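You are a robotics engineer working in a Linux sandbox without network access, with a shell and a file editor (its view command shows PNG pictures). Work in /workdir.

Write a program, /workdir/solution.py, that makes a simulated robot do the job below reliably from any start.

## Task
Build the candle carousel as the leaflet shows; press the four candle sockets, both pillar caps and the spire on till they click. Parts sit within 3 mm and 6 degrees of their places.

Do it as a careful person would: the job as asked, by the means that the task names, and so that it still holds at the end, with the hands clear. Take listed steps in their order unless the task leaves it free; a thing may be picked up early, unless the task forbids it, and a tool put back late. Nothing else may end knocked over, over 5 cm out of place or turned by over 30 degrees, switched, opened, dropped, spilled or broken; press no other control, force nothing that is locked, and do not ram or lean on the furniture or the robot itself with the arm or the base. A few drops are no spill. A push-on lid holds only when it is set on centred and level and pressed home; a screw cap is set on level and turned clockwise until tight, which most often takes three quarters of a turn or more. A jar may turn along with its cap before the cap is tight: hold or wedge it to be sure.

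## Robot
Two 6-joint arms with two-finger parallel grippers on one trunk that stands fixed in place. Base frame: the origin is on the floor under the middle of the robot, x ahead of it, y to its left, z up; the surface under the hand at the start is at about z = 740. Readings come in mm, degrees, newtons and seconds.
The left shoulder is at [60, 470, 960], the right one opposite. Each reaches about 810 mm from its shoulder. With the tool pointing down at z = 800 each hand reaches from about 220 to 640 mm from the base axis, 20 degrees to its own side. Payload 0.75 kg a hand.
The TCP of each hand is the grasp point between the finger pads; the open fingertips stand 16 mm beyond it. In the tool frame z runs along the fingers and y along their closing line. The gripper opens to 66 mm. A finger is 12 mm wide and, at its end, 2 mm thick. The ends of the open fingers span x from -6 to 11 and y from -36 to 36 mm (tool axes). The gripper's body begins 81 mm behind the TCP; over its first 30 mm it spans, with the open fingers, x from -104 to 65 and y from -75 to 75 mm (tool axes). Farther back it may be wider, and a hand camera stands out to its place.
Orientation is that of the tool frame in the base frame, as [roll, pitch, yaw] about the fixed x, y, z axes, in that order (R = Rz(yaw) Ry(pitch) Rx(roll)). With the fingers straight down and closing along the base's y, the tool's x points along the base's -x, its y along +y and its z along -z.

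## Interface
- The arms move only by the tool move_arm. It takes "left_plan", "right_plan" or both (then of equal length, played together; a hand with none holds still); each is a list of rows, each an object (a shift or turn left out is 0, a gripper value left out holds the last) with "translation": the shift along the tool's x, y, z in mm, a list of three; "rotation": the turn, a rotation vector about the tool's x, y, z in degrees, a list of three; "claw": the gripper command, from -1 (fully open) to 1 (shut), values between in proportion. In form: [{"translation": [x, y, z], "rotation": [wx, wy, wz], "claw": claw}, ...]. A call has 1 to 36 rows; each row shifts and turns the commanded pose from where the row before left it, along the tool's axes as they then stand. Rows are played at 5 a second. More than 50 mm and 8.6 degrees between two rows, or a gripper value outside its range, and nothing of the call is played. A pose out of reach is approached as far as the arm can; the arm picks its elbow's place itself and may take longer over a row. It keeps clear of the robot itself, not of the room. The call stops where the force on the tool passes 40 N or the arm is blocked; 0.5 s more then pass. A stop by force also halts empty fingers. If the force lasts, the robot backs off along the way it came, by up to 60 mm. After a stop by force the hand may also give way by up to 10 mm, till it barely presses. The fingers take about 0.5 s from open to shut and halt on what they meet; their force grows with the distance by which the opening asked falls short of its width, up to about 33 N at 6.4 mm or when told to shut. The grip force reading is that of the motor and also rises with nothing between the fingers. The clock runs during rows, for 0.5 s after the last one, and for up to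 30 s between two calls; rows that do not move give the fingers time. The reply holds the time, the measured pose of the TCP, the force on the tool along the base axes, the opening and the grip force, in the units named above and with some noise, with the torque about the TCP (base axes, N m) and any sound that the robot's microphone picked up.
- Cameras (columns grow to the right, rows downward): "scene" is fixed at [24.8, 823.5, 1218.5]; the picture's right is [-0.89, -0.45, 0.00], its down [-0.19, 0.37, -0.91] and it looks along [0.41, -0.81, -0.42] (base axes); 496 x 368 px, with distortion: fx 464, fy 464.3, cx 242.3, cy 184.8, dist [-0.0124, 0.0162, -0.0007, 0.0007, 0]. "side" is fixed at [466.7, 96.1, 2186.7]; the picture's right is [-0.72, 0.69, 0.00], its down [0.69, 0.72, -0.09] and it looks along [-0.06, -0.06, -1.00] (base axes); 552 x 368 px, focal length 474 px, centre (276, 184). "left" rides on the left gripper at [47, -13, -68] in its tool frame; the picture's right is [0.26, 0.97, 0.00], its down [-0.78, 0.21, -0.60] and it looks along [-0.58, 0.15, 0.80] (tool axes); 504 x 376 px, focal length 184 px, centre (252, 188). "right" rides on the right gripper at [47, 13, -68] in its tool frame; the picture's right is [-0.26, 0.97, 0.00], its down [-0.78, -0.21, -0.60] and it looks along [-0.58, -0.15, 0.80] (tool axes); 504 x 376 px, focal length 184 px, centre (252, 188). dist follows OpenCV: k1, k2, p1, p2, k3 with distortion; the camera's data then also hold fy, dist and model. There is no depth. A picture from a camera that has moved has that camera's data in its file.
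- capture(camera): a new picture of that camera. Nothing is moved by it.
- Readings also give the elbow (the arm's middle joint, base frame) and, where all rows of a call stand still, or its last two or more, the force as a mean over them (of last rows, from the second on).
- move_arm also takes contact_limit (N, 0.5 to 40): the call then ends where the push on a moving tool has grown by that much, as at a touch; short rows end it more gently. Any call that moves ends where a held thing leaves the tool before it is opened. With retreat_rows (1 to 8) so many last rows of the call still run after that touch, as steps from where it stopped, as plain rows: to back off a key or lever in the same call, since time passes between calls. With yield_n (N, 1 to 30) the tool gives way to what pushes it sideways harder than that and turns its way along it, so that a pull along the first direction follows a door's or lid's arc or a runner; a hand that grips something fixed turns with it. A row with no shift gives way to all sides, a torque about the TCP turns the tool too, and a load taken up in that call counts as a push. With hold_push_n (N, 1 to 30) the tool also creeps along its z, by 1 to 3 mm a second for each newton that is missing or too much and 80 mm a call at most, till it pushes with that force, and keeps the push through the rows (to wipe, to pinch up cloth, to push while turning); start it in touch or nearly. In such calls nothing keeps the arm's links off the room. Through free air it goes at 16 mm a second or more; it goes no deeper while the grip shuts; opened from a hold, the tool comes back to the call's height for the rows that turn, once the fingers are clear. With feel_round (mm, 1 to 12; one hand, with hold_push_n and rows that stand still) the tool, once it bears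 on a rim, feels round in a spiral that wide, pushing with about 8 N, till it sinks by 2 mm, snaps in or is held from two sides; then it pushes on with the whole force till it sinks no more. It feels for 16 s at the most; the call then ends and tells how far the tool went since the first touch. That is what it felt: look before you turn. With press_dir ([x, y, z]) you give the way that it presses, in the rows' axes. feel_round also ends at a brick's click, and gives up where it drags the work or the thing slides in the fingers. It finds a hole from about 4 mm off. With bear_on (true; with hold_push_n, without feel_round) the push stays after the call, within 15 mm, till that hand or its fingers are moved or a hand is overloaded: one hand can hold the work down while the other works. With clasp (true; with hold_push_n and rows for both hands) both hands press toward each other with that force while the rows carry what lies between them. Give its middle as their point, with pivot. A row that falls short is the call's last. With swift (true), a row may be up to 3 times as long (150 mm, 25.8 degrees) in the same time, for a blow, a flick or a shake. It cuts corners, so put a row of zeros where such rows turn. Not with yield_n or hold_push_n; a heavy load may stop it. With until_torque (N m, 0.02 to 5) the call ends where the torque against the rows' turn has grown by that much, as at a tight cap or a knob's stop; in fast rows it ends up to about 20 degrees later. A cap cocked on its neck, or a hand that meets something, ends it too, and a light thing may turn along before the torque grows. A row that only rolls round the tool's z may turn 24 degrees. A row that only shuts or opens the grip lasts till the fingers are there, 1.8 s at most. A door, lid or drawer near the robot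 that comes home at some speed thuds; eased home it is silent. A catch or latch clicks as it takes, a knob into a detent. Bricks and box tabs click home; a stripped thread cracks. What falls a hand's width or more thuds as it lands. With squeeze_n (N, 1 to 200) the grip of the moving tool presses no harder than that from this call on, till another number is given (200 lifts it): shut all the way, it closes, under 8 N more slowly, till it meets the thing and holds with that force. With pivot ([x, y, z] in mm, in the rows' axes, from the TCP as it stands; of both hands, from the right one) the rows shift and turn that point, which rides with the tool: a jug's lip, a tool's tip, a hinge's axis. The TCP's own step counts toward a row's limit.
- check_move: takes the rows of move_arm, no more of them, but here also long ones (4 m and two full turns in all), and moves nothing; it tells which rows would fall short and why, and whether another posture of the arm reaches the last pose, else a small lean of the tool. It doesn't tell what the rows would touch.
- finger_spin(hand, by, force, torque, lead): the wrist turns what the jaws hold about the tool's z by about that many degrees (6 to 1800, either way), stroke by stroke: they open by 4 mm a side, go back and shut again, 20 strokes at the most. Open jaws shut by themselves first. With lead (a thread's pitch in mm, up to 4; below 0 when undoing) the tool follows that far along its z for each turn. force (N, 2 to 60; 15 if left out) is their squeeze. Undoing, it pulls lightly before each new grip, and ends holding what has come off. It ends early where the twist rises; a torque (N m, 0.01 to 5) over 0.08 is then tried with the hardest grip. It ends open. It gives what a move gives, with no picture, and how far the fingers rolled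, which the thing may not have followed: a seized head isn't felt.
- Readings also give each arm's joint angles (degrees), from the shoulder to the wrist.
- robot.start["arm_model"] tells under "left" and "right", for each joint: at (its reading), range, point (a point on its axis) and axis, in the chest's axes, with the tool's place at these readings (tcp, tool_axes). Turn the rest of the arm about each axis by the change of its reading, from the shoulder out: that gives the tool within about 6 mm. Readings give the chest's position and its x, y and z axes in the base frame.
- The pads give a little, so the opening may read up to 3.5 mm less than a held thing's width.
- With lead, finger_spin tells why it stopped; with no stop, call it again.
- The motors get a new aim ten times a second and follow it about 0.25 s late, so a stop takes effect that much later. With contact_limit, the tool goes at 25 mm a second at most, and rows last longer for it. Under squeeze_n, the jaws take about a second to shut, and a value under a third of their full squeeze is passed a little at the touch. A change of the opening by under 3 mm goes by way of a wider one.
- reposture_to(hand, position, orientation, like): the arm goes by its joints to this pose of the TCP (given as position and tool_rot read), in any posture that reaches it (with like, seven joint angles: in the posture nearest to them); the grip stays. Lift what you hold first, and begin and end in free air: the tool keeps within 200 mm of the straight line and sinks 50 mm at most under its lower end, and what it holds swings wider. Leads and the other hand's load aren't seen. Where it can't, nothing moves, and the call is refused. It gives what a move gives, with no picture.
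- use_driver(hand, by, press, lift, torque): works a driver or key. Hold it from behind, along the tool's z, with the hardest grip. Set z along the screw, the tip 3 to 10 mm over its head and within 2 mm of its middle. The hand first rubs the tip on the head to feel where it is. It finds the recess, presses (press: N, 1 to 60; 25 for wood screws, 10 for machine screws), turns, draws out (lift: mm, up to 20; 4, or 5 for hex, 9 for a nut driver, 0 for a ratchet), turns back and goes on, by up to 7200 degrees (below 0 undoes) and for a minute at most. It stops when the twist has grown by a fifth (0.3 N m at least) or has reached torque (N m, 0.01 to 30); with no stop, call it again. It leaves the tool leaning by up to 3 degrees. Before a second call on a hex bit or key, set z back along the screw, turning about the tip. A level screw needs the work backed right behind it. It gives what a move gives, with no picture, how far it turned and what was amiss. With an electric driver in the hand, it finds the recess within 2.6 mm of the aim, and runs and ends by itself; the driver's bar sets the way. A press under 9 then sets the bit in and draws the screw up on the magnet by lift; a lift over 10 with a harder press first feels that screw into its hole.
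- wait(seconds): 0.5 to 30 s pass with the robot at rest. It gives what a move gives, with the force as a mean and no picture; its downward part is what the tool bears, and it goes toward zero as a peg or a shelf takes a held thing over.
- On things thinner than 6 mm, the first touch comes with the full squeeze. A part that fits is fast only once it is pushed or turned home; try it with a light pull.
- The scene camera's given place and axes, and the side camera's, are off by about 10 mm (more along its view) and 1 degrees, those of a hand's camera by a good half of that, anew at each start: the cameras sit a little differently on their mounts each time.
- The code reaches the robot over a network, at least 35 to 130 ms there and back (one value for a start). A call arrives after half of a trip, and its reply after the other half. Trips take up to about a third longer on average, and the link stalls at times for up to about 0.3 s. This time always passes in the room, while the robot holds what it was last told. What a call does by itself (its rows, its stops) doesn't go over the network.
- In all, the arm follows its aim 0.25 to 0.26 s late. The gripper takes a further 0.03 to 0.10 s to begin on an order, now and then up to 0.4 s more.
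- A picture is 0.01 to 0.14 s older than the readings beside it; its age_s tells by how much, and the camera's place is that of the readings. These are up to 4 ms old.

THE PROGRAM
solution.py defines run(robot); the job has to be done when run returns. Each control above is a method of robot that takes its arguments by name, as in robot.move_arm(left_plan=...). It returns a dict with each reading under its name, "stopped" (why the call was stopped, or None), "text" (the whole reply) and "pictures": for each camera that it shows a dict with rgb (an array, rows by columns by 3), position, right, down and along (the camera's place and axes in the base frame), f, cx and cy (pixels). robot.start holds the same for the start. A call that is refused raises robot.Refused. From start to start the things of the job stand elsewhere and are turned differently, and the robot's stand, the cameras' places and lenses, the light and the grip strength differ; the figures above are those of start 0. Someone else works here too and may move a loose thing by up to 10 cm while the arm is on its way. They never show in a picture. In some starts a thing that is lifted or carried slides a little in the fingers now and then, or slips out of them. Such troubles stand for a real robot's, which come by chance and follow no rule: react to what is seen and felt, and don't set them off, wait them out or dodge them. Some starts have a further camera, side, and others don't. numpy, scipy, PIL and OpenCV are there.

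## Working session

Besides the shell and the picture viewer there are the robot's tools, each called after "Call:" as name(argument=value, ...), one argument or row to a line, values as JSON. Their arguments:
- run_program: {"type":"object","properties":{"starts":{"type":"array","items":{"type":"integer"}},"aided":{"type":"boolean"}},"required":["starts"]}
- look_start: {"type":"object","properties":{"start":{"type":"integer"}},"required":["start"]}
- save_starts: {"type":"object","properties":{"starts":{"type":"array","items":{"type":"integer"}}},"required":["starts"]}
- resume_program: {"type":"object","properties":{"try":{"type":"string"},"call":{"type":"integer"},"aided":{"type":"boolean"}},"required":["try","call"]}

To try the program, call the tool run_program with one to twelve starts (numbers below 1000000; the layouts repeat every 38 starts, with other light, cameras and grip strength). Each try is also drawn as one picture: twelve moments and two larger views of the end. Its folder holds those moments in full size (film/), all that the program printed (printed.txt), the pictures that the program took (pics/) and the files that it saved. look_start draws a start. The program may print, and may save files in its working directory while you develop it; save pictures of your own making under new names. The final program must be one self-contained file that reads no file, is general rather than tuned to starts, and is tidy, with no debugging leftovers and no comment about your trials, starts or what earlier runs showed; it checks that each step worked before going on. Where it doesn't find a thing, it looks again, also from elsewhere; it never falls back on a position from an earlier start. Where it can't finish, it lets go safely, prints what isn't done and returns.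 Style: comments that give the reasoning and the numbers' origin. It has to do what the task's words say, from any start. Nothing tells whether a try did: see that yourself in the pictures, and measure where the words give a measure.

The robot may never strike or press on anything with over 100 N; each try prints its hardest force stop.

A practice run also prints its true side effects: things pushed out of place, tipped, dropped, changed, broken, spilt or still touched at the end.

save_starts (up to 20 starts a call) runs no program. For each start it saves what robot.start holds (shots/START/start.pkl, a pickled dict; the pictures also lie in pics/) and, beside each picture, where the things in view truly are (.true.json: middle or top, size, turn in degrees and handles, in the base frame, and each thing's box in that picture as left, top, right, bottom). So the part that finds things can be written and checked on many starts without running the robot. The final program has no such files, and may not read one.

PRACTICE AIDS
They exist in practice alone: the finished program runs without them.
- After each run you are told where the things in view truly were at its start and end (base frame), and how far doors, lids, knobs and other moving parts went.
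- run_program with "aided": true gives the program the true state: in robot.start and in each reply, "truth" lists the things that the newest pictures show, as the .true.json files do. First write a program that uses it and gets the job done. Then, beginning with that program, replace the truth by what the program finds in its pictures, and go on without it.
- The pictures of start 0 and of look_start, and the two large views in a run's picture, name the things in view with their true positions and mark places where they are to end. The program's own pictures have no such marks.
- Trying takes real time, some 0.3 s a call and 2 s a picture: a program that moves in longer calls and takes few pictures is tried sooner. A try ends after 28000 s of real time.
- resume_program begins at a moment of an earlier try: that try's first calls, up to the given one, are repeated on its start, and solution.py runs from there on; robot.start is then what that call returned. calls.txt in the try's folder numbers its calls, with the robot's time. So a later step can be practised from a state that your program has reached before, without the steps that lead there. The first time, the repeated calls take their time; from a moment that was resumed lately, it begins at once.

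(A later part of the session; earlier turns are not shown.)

```bash
cd /workdir && cat src/p3* src/p4_*
```

```text
# ---------------------------------------------------------------------------
# Shapes of the parts and of the hand, measured from close pictures. A shape's
# origin is the middle of its underside. A solid is a convex body given by planes
# (normal, offset), padded to one length so that many can be tested at once.
# ---------------------------------------------------------------------------
PLANES = 18


def solid(corners):
    planes = np.unique(ConvexHull(corners).equations.round(5), axis=0)
    return np.resize(planes, (PLANES, 4))


def box_corners(xs, ys, zs):
    return np.array(list(itertools.product(xs, ys, zs)), float)


def ring(radius, z, count):
    return radius * heading(np.arange(count) * 2 * np.pi / count) + z * UP


def distance_to(solids, points):
    """From each point to the nearest solid; negative inside, and too small off a corner."""
    planes = np.swapaxes(solids, 0, 1).reshape(-1, 4).astype(np.float32)
    heights = planes @ np.r_[points.T, np.ones((1, len(points)))].astype(np.float32)
    return heights.reshape(PLANES, len(solids), -1).max(0).min(0) if len(points) else np.zeros(0)


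class Shape:
    """A turned profile of (radius, z) and flat plates, with round holes (x, y, z, radius) on top.

    A plate is (pose, outline, thickness), its outline running anticlockwise.
    """

    def __init__(self, name, colours, profile=(), plates=(), holes=(), symmetry=None):
        self.name, self.colours, self.symmetry = name, colours, symmetry
        self.profile = np.array(profile, float).reshape(-1, 2)
        self.holes = np.array(holes, float).reshape(-1, 4)
        slopes = np.diff(self.profile, axis=0)
        self.normals = unit(np.c_[slopes[:, 1], -slopes[:, 0]])
        solids, bulk, broad, skin, ridges = [], [], [], [], []
        for (r0, z0), (r1, z1) in zip(self.profile, self.profile[1:]):
            if z1 > z0:
                solids.append(solid(np.r_[ring(max(r0, 0.1), z0, 16), ring(max(r1, 0.1), z1, 16)]))
                bulk.append(solid(np.r_[ring(max(r0, r1), z0, 16), ring(max(r0, r1), z1, 16)]))
                broad.append(max(r0, r1) > 20)
                levels = np.linspace([r0, z0], [r1, z1], int((z1 - z0) / 7) + 2)
                skin += [ring(r, z, int(r / 1.5) + 3) for r, z in levels]
        for pose, outline, thickness in plates:
            low = carry(pose, np.c_[outline, np.zeros(len(outline))])
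            top = pose[:3, 2]
            high = low + thickness * top
            solids.append(solid(np.r_[low, high]))
            bulk.append(solids[-1])
            broad.append(True)
            walls = unit(np.cross(np.roll(low, -1, 0) - low, top))
            for rim, face in ((high, top), (low, -top)):
                for a, b, wall in zip(rim, np.roll(rim, -1, 0), walls):
                    ridges.append((a, b, face, wall, [thickness] * 3))
                    skin.append(np.linspace(a, b, int(norm(b - a) / 12) + 2)[:-1])
        self.solids = np.array(solids)
        self.skin = np.unique(np.concatenate(skin).round(1), axis=0)  # points on walls and rims
        self.bulk = np.array(bulk)     # the solids with cones filled out, for distance_to()
        self.broad = self.bulk[broad]  # those with faces too wide for the skin to guard
        self.ridges = np.array(ridges).reshape(-1, 5, 3)
        self.height = self.skin[:, 2].max()
        self.radius = norm(self.skin[:, :2]).max()
        self.middle = self.height / 2 * UP
        self.size = norm(self.skin - self.middle).max()

    def edges(self, eye, spacing):
        """Samples of the edges that face an eye, all in the shape's frame.

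        Each row is: point, tangent, a direction into the material, a weight (lower for a
        crease, whose two sides may be shaded alike), and whether a twist of the shape moves it.
        """
        rows = []

        def add(points, tangents, first, second, crease):
            first, second = first + 0 * points, second + 0 * points
            facing = 1 * (((eye - points) * first).sum(1) > 0) + (((eye - points) * second).sum(1) > 0)
            weights = np.array([0, 1, crease])[facing]
            rows.append(np.c_[points, tangents + 0 * points, -first - second, weights][weights > 0])

        def spokes_for(radius):
            return ring(1, 0, int(2 * np.pi * radius / spacing) + 6)

        for (r, z), below, above in zip(self.profile[1:], self.normals, self.normals[1:]):
            if below[0] * above[1] > below[1] * above[0]:
                out = spokes_for(r)
                add(r * out + z * UP, np.cross(UP, out), below[0] * out + below[1] * UP,
                    above[0] * out + above[1] * UP, 0.5 * (below @ above < 0.4))
        for (r0, z0), (r1, z1), (nr, nz) in zip(self.profile, self.profile[1:], self.normals):
            if nr > 0.2 and abs(r0 - nz * (eye[2] - z0) / nr) < norm(eye[:2]):
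                half = np.arccos((r0 - nz * (eye[2] - z0) / nr) / norm(eye[:2]))
                count = int((z1 - z0) / spacing + 0.5)
                for out in heading(bearing(eye) + np.array([half, -half])):
                    a, along = r0 * out + z0 * UP, (r1 - r0) * out + (z1 - z0) * UP
                    points = a + np.outer(np.arange(count) + 0.5, along) / max(count, 1)
                    rows.append(np.c_[points, np.tile(np.r_[unit(along), -nr * out - nz * UP, 1], (count, 1))])
        turned = sum(map(len, rows))
        for a, b, face, wall, thickness in self.ridges:
            points = np.linspace(a, b, int(norm(b - a) / spacing) + 2)[1:-1]
            add(points, unit(b - a), face, wall, 0.5 * (thickness[0] > 5))
        for hole in self.holes[self.holes[:, 2] < eye[2]]:
            out = spokes_for(1.5 * hole[3])
            rows.append(np.c_[hole[:3] + hole[3] * out, np.cross(UP, out), out, np.ones(len(out))])
        rows = np.concatenate(rows)
        return np.c_[rows, np.arange(len(rows)) >= turned]


def board(length, width, thickness, corner):
    x, y = length / 2, width / 2
    half = [(x - corner, -y), (x, corner - y), (x, y - corner), (x - corner, y)]
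    return np.eye(4), np.r_[half, -np.array(half)], thickness


def fan_blades():
    half = np.array([(11, 2.8), (73, 15.6), (78.5, 3)])
    outline = np.r_[half * [1, -1], half[::-1]]
    return [(turn(2, k * 45 * DEG) @ lift(11.7) @ turn(0, 32.6 * DEG) @ lift(-0.8), outline, 1.6) for k in range(8)]


SOCKET_HOLES = carry(turn(2, 45 * DEG), ring(80.6, 18, 4))
PILLAR_HOLES = ring(72, 18, 2)
TREE_HOLES = ring(31.2, 23, 3)

BASE = Shape("base", ["dark"], [(0, 0), (93, 0), (99.75, 3.5), (99.75, 16.5), (98.4, 18), (0, 18)],
             holes=[(*p, 6.15) for p in SOCKET_HOLES] + [(*p, 9.1) for p in PILLAR_HOLES] + [(0, 0, 18, 11.15)],
             symmetry=np.pi)
SOCKET = Shape("candle socket", ["brass"],
               [(0, 0), (5, 0), (5, 8), (12, 8), (14, 9.9), (9, 9.9), (9, 26), (0, 26)], holes=[(0, 0, 26, 7.7)])
CANDLE = Shape("candle", ["red"], [(0, 0), (5.4, 0), (6.4, 1), (6.4, 60.4), (0.7, 68), (0.6, 73), (0, 73)])
BUSH = Shape("bush", ["white"], [(0, 0), (9.2, 0), (10, 0.8), (10, 20), (0, 20)], holes=[(0, 0, 18.9, 4.2)])
TREE = Shape("tree", ["green"], [(0, 0), (7.85, 0), (7.85, 11.4), (12.8, 11.4), (12.8, 19.3), (10.35, 22.1),
                                 (10.35, 31), (7.7, 33.8), (7.7, 38.4), (0, 52)])
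PILLAR = Shape("pillar", ["wood"],
               [(0, 0), (6.9, 0), (7.9, 1), (7.9, 128), (3.9, 128), (3.9, 146.2), (2.1, 148), (0, 148)])
TURNTABLE = Shape("turntable", ["wood", "brass"],
                  [(0, 0), (4, 0), (4, 14.6), (46, 14.6), (46, 23), (4, 23), (4, 151), (2.15, 151), (2.15, 189),
                   (1, 191), (0, 191)], holes=[(*p, 9.1) for p in TREE_HOLES], symmetry=2 * np.pi / 3)
BAR = Shape("cross bar", ["dark"], plates=[board(170, 21.5, 10, 3)], symmetry=np.pi,
            holes=[(-72, 0, 10, 5.4), (0, 0, 10, 6.05), (72, 0, 10, 5.4)])
CAP = Shape("pillar cap", ["red"], [(0, 0), (9.85, 0), (9.85, 11.4), (8.5, 15.6), (4.3, 19.3), (0, 20.3)])
FAN = Shape("fan", ["wood", "dark"], [(0, 0), (11.9, 0), (11.9, 32), (0, 32)], fan_blades(),
            holes=[(0, 0, 32, 2.3)], symmetry=np.pi / 4)
SPIRE = Shape("spire", ["brass"], [(0, 0), (6.9, 0), (6.9, 12.3), (0, 30)])
CANDLE_RACK = Shape("candle rack", ["wood"], plates=[board(219, 100, 18, 2.5)], symmetry=2 * np.pi)
PILLAR_RACK = Shape("pillar rack", ["wood"], plates=[board(230, 99, 18, 2.5)], symmetry=2 * np.pi)

LOOSE_PARTS = {FAN: 1, BAR: 1, TREE: 3, CAP: 2, SPIRE: 1, BUSH: 1}
# What stands in each rack at the start, and where.
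STOCK = {
    CANDLE_RACK: [(shape, shift([x, y, z])) for x in (-84, -28, 28, 84)
                  for shape, y, z in ((CANDLE, 28, 4), (SOCKET, -28, 10))],
    PILLAR_RACK: [(PILLAR, shift([-85, 0, 4])), (PILLAR, shift([-30, 0, 4])), (TURNTABLE, shift([60, 0, 8]))],
}


@functools.lru_cache(maxsize=None)
def hand_shape(side, opening, tips=16):
    """The hand's solids in the tool's frame, the two fingers first, and points on them."""
    stations = ((tips, (-1, 7), (0, 2)), (-20, (-14, 17), (3, 16)), (-50, (-28, 28), (5.5, 25)),
                (-78, (-28, 28), (8, 25)))
    pieces = [np.concatenate([box_corners(xs, sign * (opening / 2 + np.array(ys)), [z]) for z, xs, ys in stations])
              for sign in (1, -1)]
    pieces.append(box_corners((-25, 25), np.linspace(-75, 75, 7), (-103, -75)))           # the fingers' rail
    pieces.append(box_corners(np.linspace(-110, 25, 6), (-25, 25), (-140, -95)))          # the motor's box
    pieces.append(np.concatenate([ring(40, z, 8) for z in (-235, -190, -145, -103)]))     # the wrist
    pieces.append(box_corners((25, 68), -SIDES[side] * np.array([0, 30]), (-100, -71)))   # the camera
    between = [(piece[:-4] + piece[4:]) / 2 for piece in pieces[:2]]
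    return np.array([solid(piece) for piece in pieces]), np.concatenate(pieces + between)


class Thing:
    """A shape at a pose. support is the rack or part that it stands in, if any."""

    def __init__(self, shape, pose, support=None):
        self.shape, self.pose, self.support = shape, pose, support
        self.seat, self.built = None, False

    @property
    def middle(self):
        return carry(self.pose, self.shape.middle)

    @property
    def skin(self):
        return carry(self.pose, self.shape.skin)

    @property
    def solids(self):
        return self.shape.solids @ inverse(self.pose)


def riders(thing, things):
    """Those of the things that stand in a thing, or in what stands in it."""
    direct = [other for other in things if other.support is thing]
    return direct + [rider for other in direct for rider in riders(other, things)]

# ---------------------------------------------------------------------------
# Vision. Only the hand cameras are used. A thing is found by scoring guesses of
# its pose, and measured by fitting its edges to those of the pictures.
# ---------------------------------------------------------------------------
GAMMA = 2.4  # the lens blurs light, not pixel values, so edges are measured in light


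def camera_mount(side, errors):
    """A hand camera's pose in the tool's frame: as specified, then off by errors[6:]."""
    s = SIDES[side]
    axes = [[0.25608 * s, -0.77573, -0.57678], [0.96666, 0.20552 * s, 0.15276 * s], [0, -0.59667, 0.80249]]
    return nudged(shift([47.6, -12.65 * s, -67.85]) @ spin(Rotation.from_matrix(axes).as_rotvec()), errors[6:])


def camera_pose(side, reading, errors):
    return forward(side, reading + errors[:6]) @ camera_mount(side, errors)


def packed(image):
    """An image of values from -1 to 1 in half the memory, as sample() takes it."""
    return (image * 32767).astype(np.int16)


def sample(image, pixels):
    """An integer image's values, as shares of their range, at any pixels; zero outside of it."""
    flat = pixels.reshape(-1, 2).astype(np.float32)
    padded = np.resize(flat, (len(flat) // 1024 + 1, 1024, 2))
    values = cv2.remap(image, padded, None, cv2.INTER_LINEAR) / np.float32(np.iinfo(image.dtype).max)
    return values.reshape((-1,) + image.shape[2:])[:len(flat)].reshape(pixels.shape[:-1] + image.shape[2:])


def hidden(eye, points, solids, grow=0.0):
    """Which points lie in or behind one of the solids, each grown by so many mm."""
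    if len(solids) == 0:
        return np.zeros(len(points), bool)
    start = (solids[..., :3] @ eye + solids[..., 3] - grow).T.astype(np.float32)
    rate = (np.swapaxes(solids[..., :3], 0, 1) @ (points - eye).T).astype(np.float32) + 1e-9
    crossing = -start[..., None] / rate
    enter = np.where(rate < 0, crossing, 0).max(0, initial=0)
    leave = np.where(rate > 0, crossing, 1).min(0, initial=1)
    return (enter < leave).any(0)


def in_the_way(things, eye, middle, size):
    """The solids of those things that may hide something of a ball from an eye."""
    solids = [np.zeros((0, PLANES, 4))]
    for thing in things:
        along = np.clip((thing.middle - eye) @ (middle - eye) / norm(middle - eye) ** 2, 0, 1)
        if norm(eye + along * (middle - eye) - thing.middle) < thing.shape.size + size:
            solids.append(thing.solids)
    return np.concatenate(solids)


def ramp(value, zero, one):
    return np.clip((value - zero) / (one - zero), 0, 1)


class View:
    """One picture of a hand camera, with where both arms stood for it."""

    def __init__(self, arm, picture, arms):
        self.arm, self.reading = arm, arm.reading.copy()
        self.hands = [(other, other.reading.copy(), round(other.opening)) for other in arms]
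        self.rgb = np.ascontiguousarray(picture["rgb"], np.uint8)
        self.focal = picture["f"]
        self.centre = np.array([picture["cx"], picture["cy"]]) - 0.5
        self.light = packed(cv2.GaussianBlur(((self.rgb + np.float32(10)) / 265) ** GAMMA, (0, 0), 0.6))
        self.recalibrate()

    def recalibrate(self):
        self.pose = camera_pose(self.arm.side, self.reading, self.arm.errors)
        solids = []
        for arm, reading, opening in self.hands:
            pieces = hand_shape(arm.side, opening)[0] @ inverse(forward(arm.side, reading + arm.errors[:6]))
            solids.append(pieces[:2] if arm is self.arm else pieces)
        self.fingers = np.concatenate(solids)
        vars(self).pop("coverage", None)

    def project(self, points):
        local = (points - origin(self.pose)) @ self.pose[:3, :3]
        return local[..., :2] / np.maximum(local[..., 2:], 1e-3) * self.focal + self.centre

    def shows(self, points, margin=1.5):
        """Which points are in the picture and not behind a hand."""
        inside = (abs(self.project(points) - self.centre) < self.centre - 5).all(-1)
        inside[inside] = ~hidden(origin(self.pose), points[inside], self.fingers, margin)
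        return inside

    def coverage(self):
        """Which cells of the table's grid this view shows."""
        coarse = GRID[::2, ::2] + 15 * UP
        shown = self.shows(coarse.reshape(-1, 3), 3).reshape(coarse.shape[:2])
        return shown.repeat(2, 0).repeat(2, 1)[:GRID.shape[0], :GRID.shape[1]]

    def grain(self):
        """Per pixel the doubled angle of the colour gradient, as a vector of length 0 to 1."""
        logs = cv2.GaussianBlur(np.log(self.rgb + np.float32(25)), (0, 0), 1.0)
        dx, dy = (cv2.Sobel(logs, -1, *order, scale=1 / 8) for order in ((1, 0), (0, 1)))
        xx, yy, xy = (dx * dx).mean(2), (dy * dy).mean(2), (dx * dy).mean(2)
        strongest = cv2.dilate(xx + yy, np.ones((3, 3)))
        return packed(np.dstack([xx - yy, 2 * xy]) / (0.5 * (xx + yy + strongest) + 0.015 ** 2)[..., None])

    def colours(self):
        """Per material, how well each pixel's colour fits, with the table top as the white."""
        table = box_corners(np.arange(300, 900, 15), np.arange(-600, 601, 15), [TABLE])
        smooth = cv2.GaussianBlur(self.rgb, (0, 0), 0.7)
        seen = np.log(np.r_[255 * sample(smooth, self.project(table[self.shows(table)])), np.full((20, 3), 180)] + 4)
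        whiteness = seen.mean(1) - 3 * np.ptp(seen, axis=1)
        white = np.median(seen[whiteness >= np.percentile(whiteness, 60)], axis=0)
        red, green, blue = (np.log(plane + np.float32(4)) - float(w) for plane, w in zip(cv2.split(smooth), white))
        redness, yellowness, lightness = red - green, green - blue, (red + green) / 2
        warm = ramp(redness, 0.04, 0.12) * ramp(redness, 0.75, 0.55)
        neutral = ramp(np.hypot(redness, yellowness), 0.25, 0.12)
        # The bush is as white as the table; only the shade in its bore and on its wall tells.
        shade = cv2.dilate(cv2.morphologyEx(lightness, cv2.MORPH_BLACKHAT, np.ones((21, 21))) * neutral,
                           np.ones((5, 5)))
        fits = {
            "red": ramp(redness - yellowness.clip(0), 0.35, 0.65),
            "green": ramp(redness, -0.12, -0.3) * ramp(yellowness, 0, 0.1),
            "brass": ramp(yellowness - 0.5 * redness, 0.3, 0.55) * ramp(redness, -0.05, 0.05),
            "wood": warm * ramp(yellowness, 0.12, 0.25) * ramp(yellowness, 0.9, 0.65) * ramp(lightness, -1.1, -0.65),
            "dark": warm * ramp(yellowness, 0.7, 0.5) * ramp(lightness, -0.35, -0.6),
            "white": neutral * ramp(shade, 0.05, 0.3),
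            "table": neutral * ramp(lightness, -0.5, -0.25),
        }
        return {name: (255 * share).astype(np.uint8) for name, share in fits.items()}

    def colour_of(self, names):
        return np.maximum.reduce([self.colours[name] for name in names])

    def outline(self, thing, others=(), pixels=2.5):
        """The edge samples of a thing that this view shows, about so many pixels apart.

        Returns short strokes along the edges in the thing's frame, their weights and
        whether a twist moves them.
        """
        eye, shape = origin(self.pose), thing.shape
        spacing = pixels * max(norm(thing.middle - eye) / self.focal, shape.size / 80)
        rows = shape.edges(carry(inverse(thing.pose), eye), spacing)
        rows = rows[self.shows(carry(thing.pose, rows[:, :3]))]
        points = carry(thing.pose, rows[:, :3])
        blockers = in_the_way([other for other in others if other is not thing], eye, thing.middle, shape.size)
        # Solids have no bores; the last 3 mm of a ray are spared for edges just inside one.
        rows = rows[~(hidden(eye, points + 3 * unit(eye - points), thing.solids, -0.15)
                      | hidden(eye, points, blockers, 0.3))]
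        strokes = np.array([rows[:, :3], rows[:, :3] + 0.1 * rows[:, 3:6]])
        places, normals = self.trace(thing.pose, strokes)
        inward = self.project(carry(thing.pose, rows[:, :3] + 0.1 * rows[:, 6:9])) - places
        strokes[1] -= 0.2 * rows[:, 3:6] * ((normals * inward).sum(1) > 0)[:, None]
        return strokes, rows[:, 9], rows[:, 10] > 0

    def trace(self, pose, strokes):
        """Where strokes fall in the picture, and their normals, which point off the material."""
        places, ahead = (self.project(carry(pose, points)) for points in strokes)
        return places, unit((ahead - places)[..., ::-1] * [1, -1])

    def nearest_edges(self, places, normals, reach):
        """Along each normal, the offset (pixels) and the clarity (0 to 1) of the likeliest edge."""
        offsets = np.arange(-reach - 1, reach + 1.01, 0.5)
        line = places[:, None] + offsets[:, None] * normals[:, None]
        aside = 0.8 * normals[:, None, ::-1] * [1, -1]
        values = sum(sample(self.light, np.clip(line + k * aside, 0, 2 * self.centre)) for k in (-1, 0, 1))
        slope = norm(values[:, 2:] - values[:, :-2])
        before, here, after = slope[:, :-2], slope[:, 1:-1], slope[:, 2:]
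        contrast = here / norm(values[:, 2:-2]) / GAMMA
        clarity = contrast ** 2 / (contrast ** 2 + 0.045 ** 2) * ((here > before) & (here >= after))
        merit = clarity * np.sqrt(here / (here.max(1, keepdims=True) + 1e-6)) * np.exp(-(offsets[2:-2] / reach) ** 2)
        best = np.arange(len(places)), merit.argmax(1)
        between = (after - before)[best] / np.maximum(2 * (2 * here - before - after)[best], 1e-6)
        return offsets[2:-2][best[1]] + 0.5 * np.clip(between, -1, 1), clarity[best]


def scorer(thing, views, others=()):
    """A function that rates poses near the thing's present one, from about 0 up to 1.

    An edge sample counts where the picture has an edge of its direction with the thing's
    colour on the inner side. The added count keeps a few lucky samples from rating high.
    """
    prepared = [(view, view.colour_of(thing.shape.colours), *view.outline(thing, others, 3.5)) for view in views]
    total = 8 + sum(weights.sum() for _, _, _, weights, _ in prepared)

    def rate(poses, twists):
        score = np.zeros(len(poses))
        for view, colour, strokes, weights, twisting in prepared:
            for chosen, frames in ((twisting, poses @ turn(2, twists)), (~twisting, poses)):
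                if chosen.any():
                    places, normals = view.trace(frames, strokes[:, chosen])
                    grain, x, y = sample(view.grain, places), normals[..., 0], normals[..., 1]
                    agreement = grain[..., 0] * (x * x - y * y) + grain[..., 1] * 2 * x * y
                    score += agreement * (0.3 + 0.7 * sample(colour, places - 1.8 * normals)) @ weights[chosen]
        return score / total
    return rate


def search(thing, views, others, spread, twist=0.0, pivot=0 * UP, count=500):
    """Moves a thing to its best rated pose and returns the rating.

    It may go by spread (three shifts, three turns about pivot) and twist about its own axis.
    """
    rate, start = scorer(thing, views, others), thing.pose @ shift(pivot)
    spread = np.r_[spread, twist]
    random = np.random.default_rng(0)
    guesses = np.r_[np.zeros((1, 7)), random.uniform(-1, 1, (count, 7))]
    for scatter in (0.2, 0.1, 0.05, 0.025, 0):
        steps = guesses * spread
        poses = nudged(start, steps[:, :6]) @ shift(-pivot)
        scores = rate(poses, steps[:, 6])
        order = np.argsort(0.01 * norm(guesses[:, :6] * (spread[:6] > 0)) ** 2 - scores)
        guesses = np.repeat(guesses[order[:6]], 25, 0)
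        guesses[1:] += random.normal(0, scatter, guesses[1:].shape)
    thing.pose = poses[order[0]] @ turn(2, steps[order[0], 6])
    return scores[order[0]]


def fit(doubts, views, others=(), reaches=(3, 2, 1.5), view_doubt=(0.4, 0.12), whole=False):
    """Fits things to the edges of the views.

    doubts maps a thing to (expected pose, pivot, six standard deviations about that pivot).
    What stands in a thing goes along with it; with whole, its edges count as the thing's own.
    The first view is the reference. Each other one may be off by view_doubt (mm, degrees),
    and keeps its corrected pose.
    Returns how much of each thing was confirmed (0 to 1), and the fit's information matrix.
    """
    things = list(doubts)
    groups = [[thing] + riders(thing, [other for other in others if other not in doubts]) for thing in things]
    counted = [(i, member) for i, group in enumerate(groups) for member in (group if whole else group[:1])]
    expected = [pose @ shift(pivot) for pose, pivot, _ in doubts.values()] + [view.pose for view in views]
    deviations = np.concatenate([np.maximum(d, 1e-5) for _, _, d in doubts.values()]
                                + [np.full(6, 1e-5)]
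                                + [np.repeat([view_doubt[0], view_doubt[1] * DEG], 3)] * (len(views) - 1))
    for reach in reaches:
        matches = []
        for (i, thing), (k, view) in itertools.product(counted, enumerate(views, len(things))):
            strokes, weights, _ = view.outline(thing, others, 4 if whole else 2.5)
            if len(weights):
                places, normals = view.trace(thing.pose, strokes)
                offsets, clarity = view.nearest_edges(places, normals, reach)
                edges = places + offsets[:, None] * normals
                matches.append((i, k, thing, view, strokes[0], normals, edges, weights, clarity))
        for _ in range(4):
            frames = [thing.pose @ shift(doubts[thing][1]) for thing in things] + [view.pose for view in views]
            matrix = np.diag(deviations ** -2.0)
            pull = matrix @ np.concatenate([step_between(a, b) for a, b in zip(frames, expected)])
            confirmed, shown = np.zeros(len(things)), np.full(len(things), 4.0)
            for i, k, thing, view, local, normals, edges, weights, clarity in matches:
                points = carry(thing.pose, local)
                places = view.project(points)
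                misses = ((edges - places) * normals).sum(1)
                slopes = ((view.project(points + 0.01 * np.eye(3)[:, None]) - places) * normals).sum(2).T / 0.01
                rows = np.zeros((len(points), len(frames), 6))
                for index, sign in ((i, 1), (k, -1)):
                    rows[:, index] = sign * np.c_[slopes, np.cross(points - origin(frames[index]), slopes)]
                rows = rows.reshape(len(points), -1)
                trust = weights * clarity / (1 + (misses / (0.45 * reach)) ** 2) ** 2 / 0.6 ** 2
                matrix += rows.T @ (rows * trust[:, None])
                pull += rows.T @ (trust * misses)
                confirmed[i] += weights @ ((abs(misses) < 0.9) * ramp(clarity, 0.1, 0.4))
                shown[i] += weights.sum()
            steps = np.linalg.solve(matrix, pull).reshape(-1, 6)
            for group, frame, step in zip(groups, frames, steps):
                change = nudged(frame, step) @ inverse(frame)
                for member in group:
                    member.pose = change @ member.pose
            for view, step in zip(views, steps[len(things):]):
                view.pose = nudged(view.pose, step)
    return confirmed / shown, matrix
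```

```bash
cd /workdir && cat src/p4b* src/p5* src/p6*
```

```text
# ---------------------------------------------------------------------------
# Finding. Colours from many views are laid over each other on a grid of the table.
# Where they match a shape's footprint, the shape's edges are looked for.
# ---------------------------------------------------------------------------
CELL = 4.0
GRID = np.stack(np.meshgrid(np.arange(180, 840, CELL), np.arange(-660, 661, CELL), [TABLE], indexing="ij"), -1)[:, :, 0]
LEAST_SCORE = 0.24  # a thing that is there scores 0.3 to 0.8, clutter and bare table less
IN_REACH = np.minimum(*(norm((GRID - shoulder(side))[..., :2]) for side in SIDES)) < 800


def from_above(views, colours, height):
    """A map over GRID of how far the views agree on some colours at a height over the table."""
    total, count = np.zeros(GRID.shape[:2]), np.full(GRID.shape[:2], 0.2)
    for view in views:
        pixels = view.project(GRID[view.coverage] + height * UP)
        total[view.coverage] += sample(view.colour_of(colours), pixels)
        count += view.coverage
    return total / count


def footprint(points, corner, size):
    """The cells that the points' hull covers, in a grid of that size whose first cell is at corner."""
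    mask = np.zeros(size, np.uint8)
    hull = cv2.convexHull(((points - corner)[:, 1::-1] * 4 / CELL).round().astype(np.int32))
    return cv2.fillConvexPoly(mask, hull, 1, shift=2)


def taken_by(things):
    return sum((footprint(thing.skin, GRID[0, 0], GRID.shape[:2]) for thing in things), 0 * GRID[..., 0]) > 0


def standing_attitudes(shape):
    return turn(2, np.arange(0, 180 if shape in (BAR, *STOCK) else 1, 10) * DEG)


def fallen_attitudes(shape):
    """For each way in which a shape can lie on its side, its attitudes with the middle over the origin."""
    if shape is BAR:
        return [standing_attitudes(BAR) @ lift(10.75) @ turn(0, np.pi / 2) @ shift(-BAR.middle)]
    side = np.c_[norm(shape.skin[:, :2]), shape.skin[:, 2]].round(1)
    weight = np.r_[0, np.average(side[:, 1], weights=side[:, 0])]
    corners = cv2.approxPolyDP(cv2.convexHull(np.r_[side, side * [-1, 1]].astype(np.float32)), 0.3, True)[:, 0]
    ways = []
    for a, b in zip(corners, np.roll(corners, -1, 0)):
        out, up = unit(b - a)[::-1] * [1, -1]
        if out > 0.1 and -2 < (weight - a) @ unit(b - a) < norm(b - a) + 2:
            pose = lift(a @ [out, up]) @ turn(1, np.arctan2(out, -up))
            ways.append(turn(2, np.arange(0, 360, 10) * DEG) @ shift(carry(pose, shape.middle) * [-1, 0, 0]) @ pose)
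    return ways


def candidates(shape, attitudes, views, allowed, count):
    """The poses at which the shape's footprint best matches its colours, with the match (0 to 1)."""
    level = np.percentile(carry(attitudes[0], shape.skin)[:, 2], 60)
    colour = from_above(views, shape.colours, level).astype(np.float32)
    half = int(shape.size / CELL) + 6
    matches = []
    for attitude in attitudes:
        inner = footprint(carry(attitude, shape.skin), -half * CELL, (2 * half + 1,) * 2)
        outer = cv2.dilate(inner, np.ones((9, 9))) - cv2.dilate(inner, np.ones((3, 3)))
        matches.append(cv2.filter2D(colour, -1, inner / inner.sum() - outer / outer.sum()))
    match, best, found = np.max(matches, 0) * allowed, np.argmax(matches, 0), []
    while len(found) < count and match.max() > 0.08:
        cell = np.unravel_index(match.argmax(), match.shape)
        found.append((shift(GRID[cell]) @ attitudes[best[cell]], match[cell]))
        match[norm(GRID - GRID[cell]) < max(0.6 * shape.size, 20)] = 0
    return found


def best_views(thing, views, others, count=4):
    """The views that show the most of a thing's outline."""
    shown = [len(view.outline(thing, others, 4)[1]) for view in views]
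    return [views[i] for i in np.argsort(shown)[::-1][:count] if shown[i]]


def find(shape, attitudes, views, others, allowed, count=5):
    """Things of a shape that the views may show where no other thing is, as (score, thing), best first."""
    found, level = [], carry(attitudes[0], shape.skin)[:, 2].min()
    taken = taken_by([other for other in others if other.skin[:, 2].max() > TABLE + level + 6])
    for pose, match in candidates(shape, attitudes, views, allowed & ~taken, count):
        thing = Thing(shape, pose)
        near = best_views(thing, views, others)
        slack = 6 + shape.size / 12
        search(thing, near, others, [slack, slack, 0, 0, 0, 7 * DEG * (len(attitudes) > 1)],
               (shape.symmetry or 0) / 2 * (len(attitudes) == 1), shape.middle)
        found.append((search(thing, near, others, [2, 2, 1.5, 0, 0, 0], count=60), thing))
        TRACE("    candidate", shape.name, origin(thing.pose), match, found[-1][0], len(near))
    found.sort(key=lambda pair: -pair[0])
    return [(score, thing) for i, (score, thing) in enumerate(found) if score > LEAST_SCORE
            and all(norm(thing.middle - better.middle) > shape.size for _, better in found[:i])]


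def table_depth(views):
    """A map over GRID of how far each cell lies behind the table's front edge."""
    rise = np.gradient(cv2.GaussianBlur(from_above(views, ["table"], 0), (0, 0), 1), axis=0)
    columns = np.flatnonzero(abs(GRID[0, :, 1]) < 450)
    lines = itertools.product(range(len(GRID) // 2), np.linspace(-0.15, 0.15, 31))
    row, slope = max(lines, key=lambda line: rise[
        (line[0] + line[1] * GRID[0, columns, 1] / CELL).round().astype(int).clip(0), columns].sum())
    return GRID[..., 0] - GRID[row, 0, 0] - slope * GRID[..., 1]

# ---------------------------------------------------------------------------
# Calibration. The base, seen from many postures, is the gauge from which each
# arm's joint offsets and camera mount are worked out anew at every start.
# ---------------------------------------------------------------------------
# Typical sizes of the twelve errors of an arm.
ERROR_SIZES = np.r_[np.array([1.2, 0.6, 0.6, 2.5, 2.5, 1.5]) * DEG, [5.0] * 3, [0.4 * DEG] * 3]


class Calibration:
    def __init__(self, arms, base):
        self.arms, self.base = arms, base
        self.sightings = []  # (view, index into places, base's pose in the camera, weight matrix)
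        self.places = []     # x, y and yaw of each place in which the base has stood
        self.base_moved()

    def base_moved(self):
        self.places.append(np.r_[origin(self.base.pose)[:2], yaw_of(self.base.pose)])

    def views(self, arm):
        return [view for view, *_ in self.sightings if view.arm is arm]

    def add(self, view, others=()):
        """Measures the base in one view on its own and, if that is sound, solves again."""
        view.recalibrate()
        others = [other for other in others if other is not self.base]
        spots = candidates(BASE, standing_attitudes(BASE), [view], norm(GRID - origin(self.base.pose)) < 130, 1)
        if not spots or view.shows(self.base.skin).mean() < 0.55:
            return False
        seen = Thing(BASE, standing(origin(spots[0][0]), yaw_of(self.base.pose)))
        loose = {seen: (seen.pose, 18 * UP, [30, 30, 30, 0.1, 0.1, 10])}
        fit(loose, [view], others, (12, 8, 5, 3))
        search(seen, [view], others, np.zeros(6), BASE.symmetry / 2)
        (confirmed,), matrix = fit(loose, [view], others, (5, 3, 2, 1.5))
        covariance = inverse(matrix)[:6, :6]
        TRACE("sighting", view.arm.side, confirmed, np.sqrt(np.diag(covariance)) * [1, 1, 1, 57, 57, 57])
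        # The yaw is known to half a degree only where several holes are in view.
        if confirmed < 0.6 or covariance[5, 5] > (0.5 * DEG) ** 2:
            return False
        # With six sightings an arm is right to a few mm, so a larger miss is a base that was moved.
        if len(self.views(view.arm)) >= 6 and norm(origin(seen.pose - self.base.pose)[:2]) > 18:
            self.base.pose = on_table(seen.pose)
            self.base_moved()
        self.sightings.append((view, len(self.places) - 1, inverse(view.pose) @ seen.pose,
                               np.linalg.cholesky(inverse(covariance)).T))
        self.solve()
        return True

    def misses(self, unknowns):
        errors, places = unknowns[:24].reshape(2, 12) * ERROR_SIZES, unknowns[24:].reshape(-1, 3)
        rows = []
        for view, index, relative, weight in self.sightings:
            seen = camera_pose(view.arm.side, view.reading, errors[self.arms.index(view.arm)]) @ relative
            x, y, yaw = places[index]
            rows.append(weight @ np.r_[carry(seen, 18 * UP) - [x, y, TABLE + 18], -seen[1, 2], seen[0, 2],
                                       wrap(yaw_of(seen) - yaw, BASE.symmetry)])
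        return np.array(rows)

    def solve(self):
        """Gauss-Newton steps in which a sighting that disagrees with the rest loses its weight."""
        yaws = np.array([yaw_of(camera_pose(view.arm.side, view.reading, view.arm.errors) @ relative)
                         for view, index, relative, _ in self.sightings if index == len(self.places) - 1])
        self.places[-1][2] = min(yaws, key=lambda yaw: abs(wrap(yaws - yaw, BASE.symmetry)).sum())
        unknowns = np.concatenate([arm.errors / ERROR_SIZES for arm in self.arms] + self.places)
        prior = (np.arange(len(unknowns)) < 24).astype(float)
        for tolerance in (100, 25, 8, 5):
            misses = self.misses(unknowns)
            slopes = np.array([(self.misses(unknowns + step) - misses).ravel() / 1e-4
                               for step in 1e-4 * np.eye(len(unknowns))])
            trusted = slopes * np.repeat(1 / (1 + (norm(misses) / tolerance) ** 2), 6)
            unknowns -= np.linalg.solve(trusted @ slopes.T + np.diag(prior + 1e-6),
                                        trusted @ misses.ravel() + prior * unknowns)
        for arm, errors in zip(self.arms, unknowns[:24].reshape(2, 12)):
            arm.errors = errors * ERROR_SIZES
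        self.places = list(unknowns[24:].reshape(-1, 3))
        self.base.pose = standing(np.r_[self.places[-1][:2], TABLE], self.places[-1][2])



# ---------------------------------------------------------------------------
# Planning: how far a posture keeps from everything, which postures suit a job,
# and by which way the arm gets there.
# ---------------------------------------------------------------------------
# Roughly how many mm some part of the hand travels for a radian of each joint.
JOINT_LEVERS = np.array([600, 550, 400, 150, 220, 110])
# The spindle in its rack is the tallest thing on the table.
ABOVE_EVERYTHING = TABLE + 200
# Within this the robot's guard against meeting its own body cuts moves short.
TRUNK = solid(box_corners((-200, 160), (-340, 340), (0, 1400)))


def forearm_points(frames):
    elbow, wrist = origin(frames[2]), origin(frames[3])
    return np.stack([wrist + share * (elbow - wrist) for share in np.linspace(0.1, 1, 8)], -2)


def strain(q):
    """A cost for postures near a joint's limit or with the wrist rolled far round."""
    room = np.minimum(q - JOINT_LOW, JOINT_HIGH - q)
    cost = (12 * DEG / (room.clip(0) + 6 * DEG)) ** 2
    return np.where(room.min(-1) > 0, cost.sum(-1) + 0.25 * q[..., 3] ** 2 + 0.3 * q[..., 5] ** 2, np.inf)


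class Space:
    """The room as one arm has to respect it, for one opening and one load.

    rival is the other arm, load is (shape, its pose in the tool).
    The very ends of the fingers are left out: they are meant to come close to what is below.
    """

    def __init__(self, side, opening, things, rival=None, load=None, floor=TABLE):
        self.side, self.floor = side, floor
        self.solids, self.probes = hand_shape(side, round(opening), 8)[0], hand_shape(side, round(opening), 2)[1]
        if load:
            self.solids = np.r_[self.solids, load[0].bulk @ inverse(load[1])]
            self.probes = np.r_[self.probes, carry(load[1], load[0].skin[::3])]
        self.points = np.concatenate([np.zeros((0, 3))] + [thing.skin for thing in things])
        self.broad = np.concatenate([[TRUNK, solid(box_corners((0, 2000), (-2000, 2000), (0, floor)))]]
                                    + [thing.shape.broad @ inverse(thing.pose) for thing in things])
        if rival:
            frames = joint_frames(rival.side, rival.q)
            solids, points = hand_shape(rival.side, round(rival.opening))
            # The other arm counts as 12 mm bigger all round, as both arms are off a little.
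            cube = box_corners(*[(-1, 1)] * 3)
            self.points = np.r_[self.points, carry(frames[-1], points + 12 * unit(points - [0, 0, -100])),
                                (forearm_points(frames)[:, None] + 35 * cube).reshape(-1, 3)]
            self.broad = np.r_[self.broad, (solids - [0, 0, 0, 12]) @ inverse(frames[-1])]

    def clearance(self, q, far=45):
        """The least distance (mm, up to far) from anything, for each of a list of postures."""
        frames = joint_frames(self.side, q)
        low, high = self.probes.min(0) - far, self.probes.max(0) + far
        gaps = []
        for tool, forearm in zip(frames[-1], forearm_points(frames)):
            local = (self.points - origin(tool)) @ tool[:3, :3]
            local = local[((local > low) & (local < high)).all(1)]
            tall = self.points[self.points[:, 2] > forearm[:, 2].min() - far - 35]
            gaps.append(min(distance_to(self.solids, local).min(initial=far),
                            distance_to(self.broad, carry(tool, self.probes)).min(),
                            cdist(tall, forearm).min(initial=far + 35) - 35))
        return np.array(gaps)

    def best(self, poses, costs=0.0, rise=(0,), least=3, comfortable=10, judge=lambda pose: 0):
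        """(cost, pose) of the best tool pose that can also be lifted by each height in rise.

        Poses are looked into in the order of their cheap costs, till none can win any more.
        """
        q = backward(self.side, lift(np.array(rise, float))[:, None] @ poses)
        costs = costs + strain(q).max(0)
        winner = np.inf, None
        for i in np.argsort(costs):
            if costs[i] >= winner[0]:
                break
            gap = self.clearance(q[:, i]).min()
            if gap > least:
                total = costs[i] + max((comfortable / gap) ** 3 - 0.6, 0)
                total += judge(poses[i]) if total < winner[0] else 0
                winner = min(winner, (total, poses[i]), key=lambda pair: pair[0])
        return winner

    def havens(self, q, extra):
        """Postures above and behind a given one, and so many extra ones anywhere around it."""
        pose = forward(self.side, q)
        back, inward = -pose[:3, 2], -heading(q[0])
        steps = [35 * UP, 80 * UP, 150 * UP, 230 * UP, 45 * back, 110 * back, 190 * back,
                 70 * inward + 20 * UP, 60 * inward + 150 * UP, 130 * inward + 220 * UP]
        scattered = np.random.default_rng(0).normal([0, 0, 50, 0, 0, 0], [60, 60, 50, 0.2, 0.2, 0.3], (extra, 6))
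        poses = np.r_[shift(steps) @ pose, nudged(pose, np.r_[scattered, np.zeros((1, 6))])[:extra]]
        postures = backward(self.side, poses)
        postures = postures[(joint_room(postures) > -5 * DEG) & (origin(poses)[:, 2] < TABLE + 380)]
        return postures[self.clearance(postures) > 4]

    def route(self, start, goal, extra=0):
        """Postures a few mm apart from start to goal, and the clearance of each.

        The cheapest chain of straight joint moves is taken, where nearness to things makes a
        move dear. Moves are only looked into once they are part of the cheapest chain.
        """
        nodes = np.r_[[start, goal], self.havens(start, extra), self.havens(goal, extra),
                      [np.r_[q[0], np.array([-5, 75, 0, 90, 0]) * DEG] for q in (start, goal)]]
        lengths = norm((nodes[:, None] - nodes) * JOINT_LEVERS)
        costs = (lengths + 30) * (1 - np.eye(len(nodes)))
        least = min(3 if extra else 8, self.clearance(nodes[:2]).min() - 1.5)
        checked = {}
        while True:
            previous = dijkstra(costs, indices=1, return_predecessors=True)[1]
            if previous[0] < 0 and extra:
                raise Trouble(f"the {self.side} arm has no free way")
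            if previous[0] < 0:
                return self.route(start, goal, 50)
            chain = [0]
            while chain[-1] != 1:
                chain.append(previous[chain[-1]])
            moves = list(zip(chain, chain[1:]))
            if all(move in checked for move in moves):
                return [np.concatenate(column) for column in zip(*(checked[move] for move in moves))]
            for a, b in set(moves) - set(checked):
                path = np.linspace(nodes[a], nodes[b], int(lengths[a, b] / 4) + 2)
                marks, gaps = [0], list(self.clearance(path[:1]))
                while marks[-1] < len(path) - 1 and gaps[-1] > least:
                    marks.append(min(marks[-1] + 1 + int(max(gaps[-1], 0) / 6), len(path) - 1))
                    gaps.extend(self.clearance(path[marks[-1:]]))
                gaps = np.interp(np.arange(len(path)), marks, gaps)
                checked[a, b], checked[b, a] = (path, gaps), (path[::-1], gaps[::-1])
                dearness = np.mean(np.maximum(40 / gaps.clip(2), 1) ** 2.5) if gaps.min() > least else np.inf
                costs[a, b] = costs[b, a] = lengths[a, b] * dearness + 30


def paced(path, gaps):
    """Picks the rows of a path: short ones near things, where the arm must not cut corners."""
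    run = np.r_[0, np.cumsum(norm(np.diff(path, axis=0) * JOINT_LEVERS))]
    limits = np.clip(0.9 * gaps, 6, 40)
    limits[[0, -1]] = 3
    # A stride grows or shrinks by about 6 mm a row, which keeps the soft joints from swinging.
    strides = np.sqrt((limits ** 2 + 12 * abs(run - run[:, None])).min(1))
    rows = np.r_[0, np.cumsum(np.diff(run) / strides[1:])]
    marks = np.linspace(0, rows[-1], int(rows[-1]) + 2)[1:]
    return np.array([np.interp(marks, rows, angles) for angles in path.T]).T
```

```bash
cd /workdir && cat src/p7*
```

```text
# ---------------------------------------------------------------------------
# The bench: both arms, the things known so far, and looking at them.
# ---------------------------------------------------------------------------
# Survey poses as (reach, bearing toward the middle, hand's yaw off that bearing, tilt).
# Together they show each spot within the arms' reach at least twice. The first is the rest.
SURVEY = [(320, 0, 25, -8), (450, 3, 10, -8), (525, 12, 25, 5), (545, 38, -5, 8), (480, 57, -30, -5),
          (380, 32, 30, -10)]
SURVEY_HEIGHT = ABOVE_EVERYTHING + 60


def survey_pose(side, reach, inward, yaw, tilt):
    sign = -SIDES[side] * DEG
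    place = shoulder(side) + reach * heading(sign * inward)
    return shift([*place[:2], SURVEY_HEIGHT]) @ hand_attitude(sign * (inward + yaw), tilt * DEG)


class Bench:
    def __init__(self, robot):
        self.robot = robot
        self.arms = []
        self.arms += [Arm(robot, side, self.arms) for side in SIDES]
        self.things = []
        self.floor = ABOVE_EVERYTHING  # hands stay above this; it drops once the things are known
        self.random = np.random.default_rng(0)
        self.base = self.calibration = self.depth = None

    def other(self, arm):
        return self.arms[1 - self.arms.index(arm)]

    def space(self, arm, opening=None, alone=False):
        """The room for an arm with what it holds; alone leaves the other arm out."""
        for holder in self.arms:
            if holder.held:
                holder.held.pose = holder.pose @ holder.grip
        return Space(arm.side, opening or arm.opening, [thing for thing in self.things if thing is not arm.held],
                     None if alone else self.other(arm), arm.held and (arm.held.shape, arm.grip), self.floor)

    def travel(self, arm, pose, descent=0, first=True):
        """Goes to a tool pose, the last so many mm straight down so that the slack is taken up.

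        If this arm comes first, the other one is sent to its rest when it is in the way.
        """
        above = lift(float(descent)) @ pose
        goal = backward(arm.side, above)
        path, gaps = self.space(arm, alone=first).route(arm.q, goal)
        if first and (self.space(arm).clearance(path[::-3]) < np.minimum(gaps[::-3] - 3, 15)).any():
            self.rest(self.other(arm))
            path, gaps = self.space(arm).route(arm.q, goal)
        arm.anchor()
        arm.follow([*paced(path, gaps), *arm.line_to(pose, 4, above)])
        TRACE("  travel", arm.side, origin(pose), "gap", gaps.min(), "miss", step_between(arm.pose, pose) * [1, 1, 1, 57, 57, 57])

    def rest(self, arm):
        pose = survey_pose(arm.side, *SURVEY[0])
        if norm(origin(arm.pose - pose)) > 20:
            self.travel(arm, pose, first=False)

    def picture(self, arm):
        reply = self.robot.capture(camera=arm.side)
        SNAP(self, arm, reply)
        return View(arm, reply["pictures"][arm.side], self.arms)

    def viewpoint(self, arm, points, distance, wish, spare=0.0):
        """A free tool pose from which the camera has the points in sight.

        wish(eyes, postures) adds to the candidates' costs. What lies within spare mm before
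        a point does not count as hiding it.
        """
        target, mount, other = points.mean(0), origin(camera_mount(arm.side, arm.errors)), self.other(arm)
        yaw, tilt, roll, ahead, aside = self.random.uniform(
            [-80, -15, -25, 0, -25], [80, 70, 25, 36, 25], (4000, 5)).T * DEG
        ranges = self.random.uniform(0.9, 2.2, 4000)
        attitudes = hand_attitude(bearing(target - shoulder(arm.side)) + yaw, tilt) @ turn(0, roll)
        eyes = target - distance * ranges[:, None] * (attitudes @ turn(1, -ahead) @ turn(0, aside))[:, :3, 2]
        poses = shift(eyes) @ attitudes @ shift(-mount)
        if not other.held and norm((origin(other.pose) - target)[:2]) < 220:
            self.rest(other)

        def blindness(pose):
            eye = carry(pose, mount)
            hands = np.r_[hand_shape(arm.side, FULL_OPENING)[0][:2] @ inverse(pose),
                          hand_shape(other.side, round(other.opening))[0] @ inverse(other.pose)]
            spared = points + spare * unit(eye - points)
            blockers = in_the_way(self.things, eye, target, norm(points - target).max())
            return 8 * (hidden(eye, spared, hands, 3) | hidden(eye, spared, blockers)).mean()

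        costs = 3 * (ranges - 1) ** 2 + wish(eyes, backward(arm.side, poses))
        space = self.space(arm, FULL_OPENING)
        cost, pose = space.best(poses, costs, least=15, comfortable=25, judge=blindness)
        TRACE("  viewpoint", arm.side, cost, pose is not None and norm(carry(pose, mount) - target), pose is not None and blindness(pose))
        if pose is None:
            raise Trouble(f"the {arm.side} hand has no place to look from")
        return pose

    def look_from(self, arm, pose):
        self.travel(arm, pose, first=not self.other(arm).held)
        if arm.opening < FULL_OPENING - 3:
            arm.set_opening(FULL_OPENING)
        return self.picture(arm)

    def survey(self):
        views = []
        for arm in self.arms:
            self.rest(arm)
        for arm in self.arms:
            self.rest(self.other(arm))
            views += [self.look_from(arm, survey_pose(arm.side, *entry)) for entry in SURVEY]
        return views

    def look_around(self, place, count=2):
        """Pictures of the table around a place, from high up, by each free hand that gets there."""
        def sameness(eyes, _):
            earlier = [origin(view.pose) for view in views] + [place]
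            return -cdist(eyes, earlier).min(1).clip(0, 200) / 50 - 6 * unit(eyes - place)[:, 2]

        place, views = np.r_[place[:2], TABLE], []
        points = place + np.r_[ring(100, 15, 8), ring(35, 15, 4)]
        for arm in self.arms:
            if not arm.held and norm((place - shoulder(arm.side))[:2]) < 800:
                with contextlib.suppress(Trouble):
                    for _ in range(count):
                        views.append(self.look_from(arm, self.viewpoint(arm, points, 300, sameness, 30)))
        return views

    def calibrate(self, arm, count, distance):
        """Looks at the base from postures unlike the earlier ones till count sightings are sound."""
        def sameness(eyes, postures):
            earlier = [view.reading for view in views + self.calibration.views(arm)] + [arm.reading]
            return -6 * cdist(postures[:, 1:], np.array(earlier)[:, 1:]).min(1).clip(0, 1.3)

        views = []
        while len(self.calibration.views(arm)) < count:
            if len(views) > 2 * count:
                raise Trouble(f"the {arm.side} camera gets no clear pictures of the base")
            self.rest(self.other(arm))
            rim = carry(self.base.pose, ring(85, 20, 12))
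            views.append(self.look_from(arm, self.viewpoint(arm, rim, distance, sameness)))
            self.calibration.add(views[-1], self.things)
        return views

    def stocked(self, pose, rack_shape, views):
        """A rack at a pose with all that belongs in it, and how well the views bear out the latter."""
        rack = Thing(rack_shape, pose)
        stock = [Thing(shape, pose @ slot, rack) for shape, slot in STOCK[rack_shape]]
        expected = np.array([origin(part.pose) for part in stock])
        scores = [search(part, best_views(part, views, stock + [rack], 3), stock + [rack],
                         [10, 10, 0, 0, 0, 0], (part.shape.symmetry or 0) / 2, count=300) for part in stock]
        # A board's upper and lower edges are easily confused, so the stock tells its place best.
        rack.pose = shift(np.median([origin(part.pose) for part in stock] - expected, axis=0)) @ pose
        return np.mean(scores), [rack] + stock

    def inventory(self, views):
        """All things of the kit as the views show them, and the shapes that are still missing."""
        self.depth = table_depth(views)
        allowed, things, missing = IN_REACH & (self.depth > 0), [self.base], []
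        boards = find(CANDLE_RACK, standing_attitudes(CANDLE_RACK), views, things, allowed, 4)
        for shape in STOCK:
            score, found = max((self.stocked(board.pose @ turn(2, yaw), shape, best_views(board, views, [], 6))
                                for _, board in boards[:3] for yaw in (0, np.pi)),
                               key=lambda pair: pair[0], default=(0, []))
            TRACE("  rack", shape.name, score)
            if score > LEAST_SCORE:
                things += found
            else:
                missing.append(shape)
        for shape, count in LOOSE_PARTS.items():
            found = find(shape, standing_attitudes(shape), views, things, allowed, count + 3)[:count]
            things += [thing for _, thing in found]
            missing += [shape] * (count - len(found))
        return things, missing

    def get_bearings(self):
        """Calibrates both arms and finds the kit, with further looks for whatever is missing."""
        self.things, self.floor = [], ABOVE_EVERYTHING
        views = self.survey()
        spots = candidates(BASE, standing_attitudes(BASE), views, IN_REACH, 1)
        if not spots:
            views += self.look_around(np.array([550.0, 0.0]))
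            spots = candidates(BASE, standing_attitudes(BASE), views, IN_REACH, 1)
        if not spots:
            raise Trouble("the base is not to be seen")
        self.base = Thing(BASE, spots[0][0])
        self.calibration = Calibration(self.arms, self.base)
        for view in views:
            self.calibration.add(view)
        for arm in self.arms[::-1]:
            views += self.calibrate(arm, 6, 300)
        for view in views:
            view.recalibrate()
        things, missing = self.inventory(views)
        if missing:
            for place in box_corners((400, 580), (-350, 0, 350), [TABLE]):
                views += self.look_around(place, 1)
            things, missing = self.inventory(views)
        if missing:
            raise Trouble("not to be seen: " + ", ".join(shape.name for shape in missing))
        self.things, self.floor = things, TABLE
        for arm in self.arms:
            with contextlib.suppress(Trouble):  # close sightings only refine the calibration
                self.calibrate(arm, 9, 180)
        for view in views:
            view.recalibrate()
        for thing in self.things[1:]:
            search(thing, best_views(thing, views, self.things), self.things, [4, 4, 1.5, 0, 0, 0], count=100)
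```

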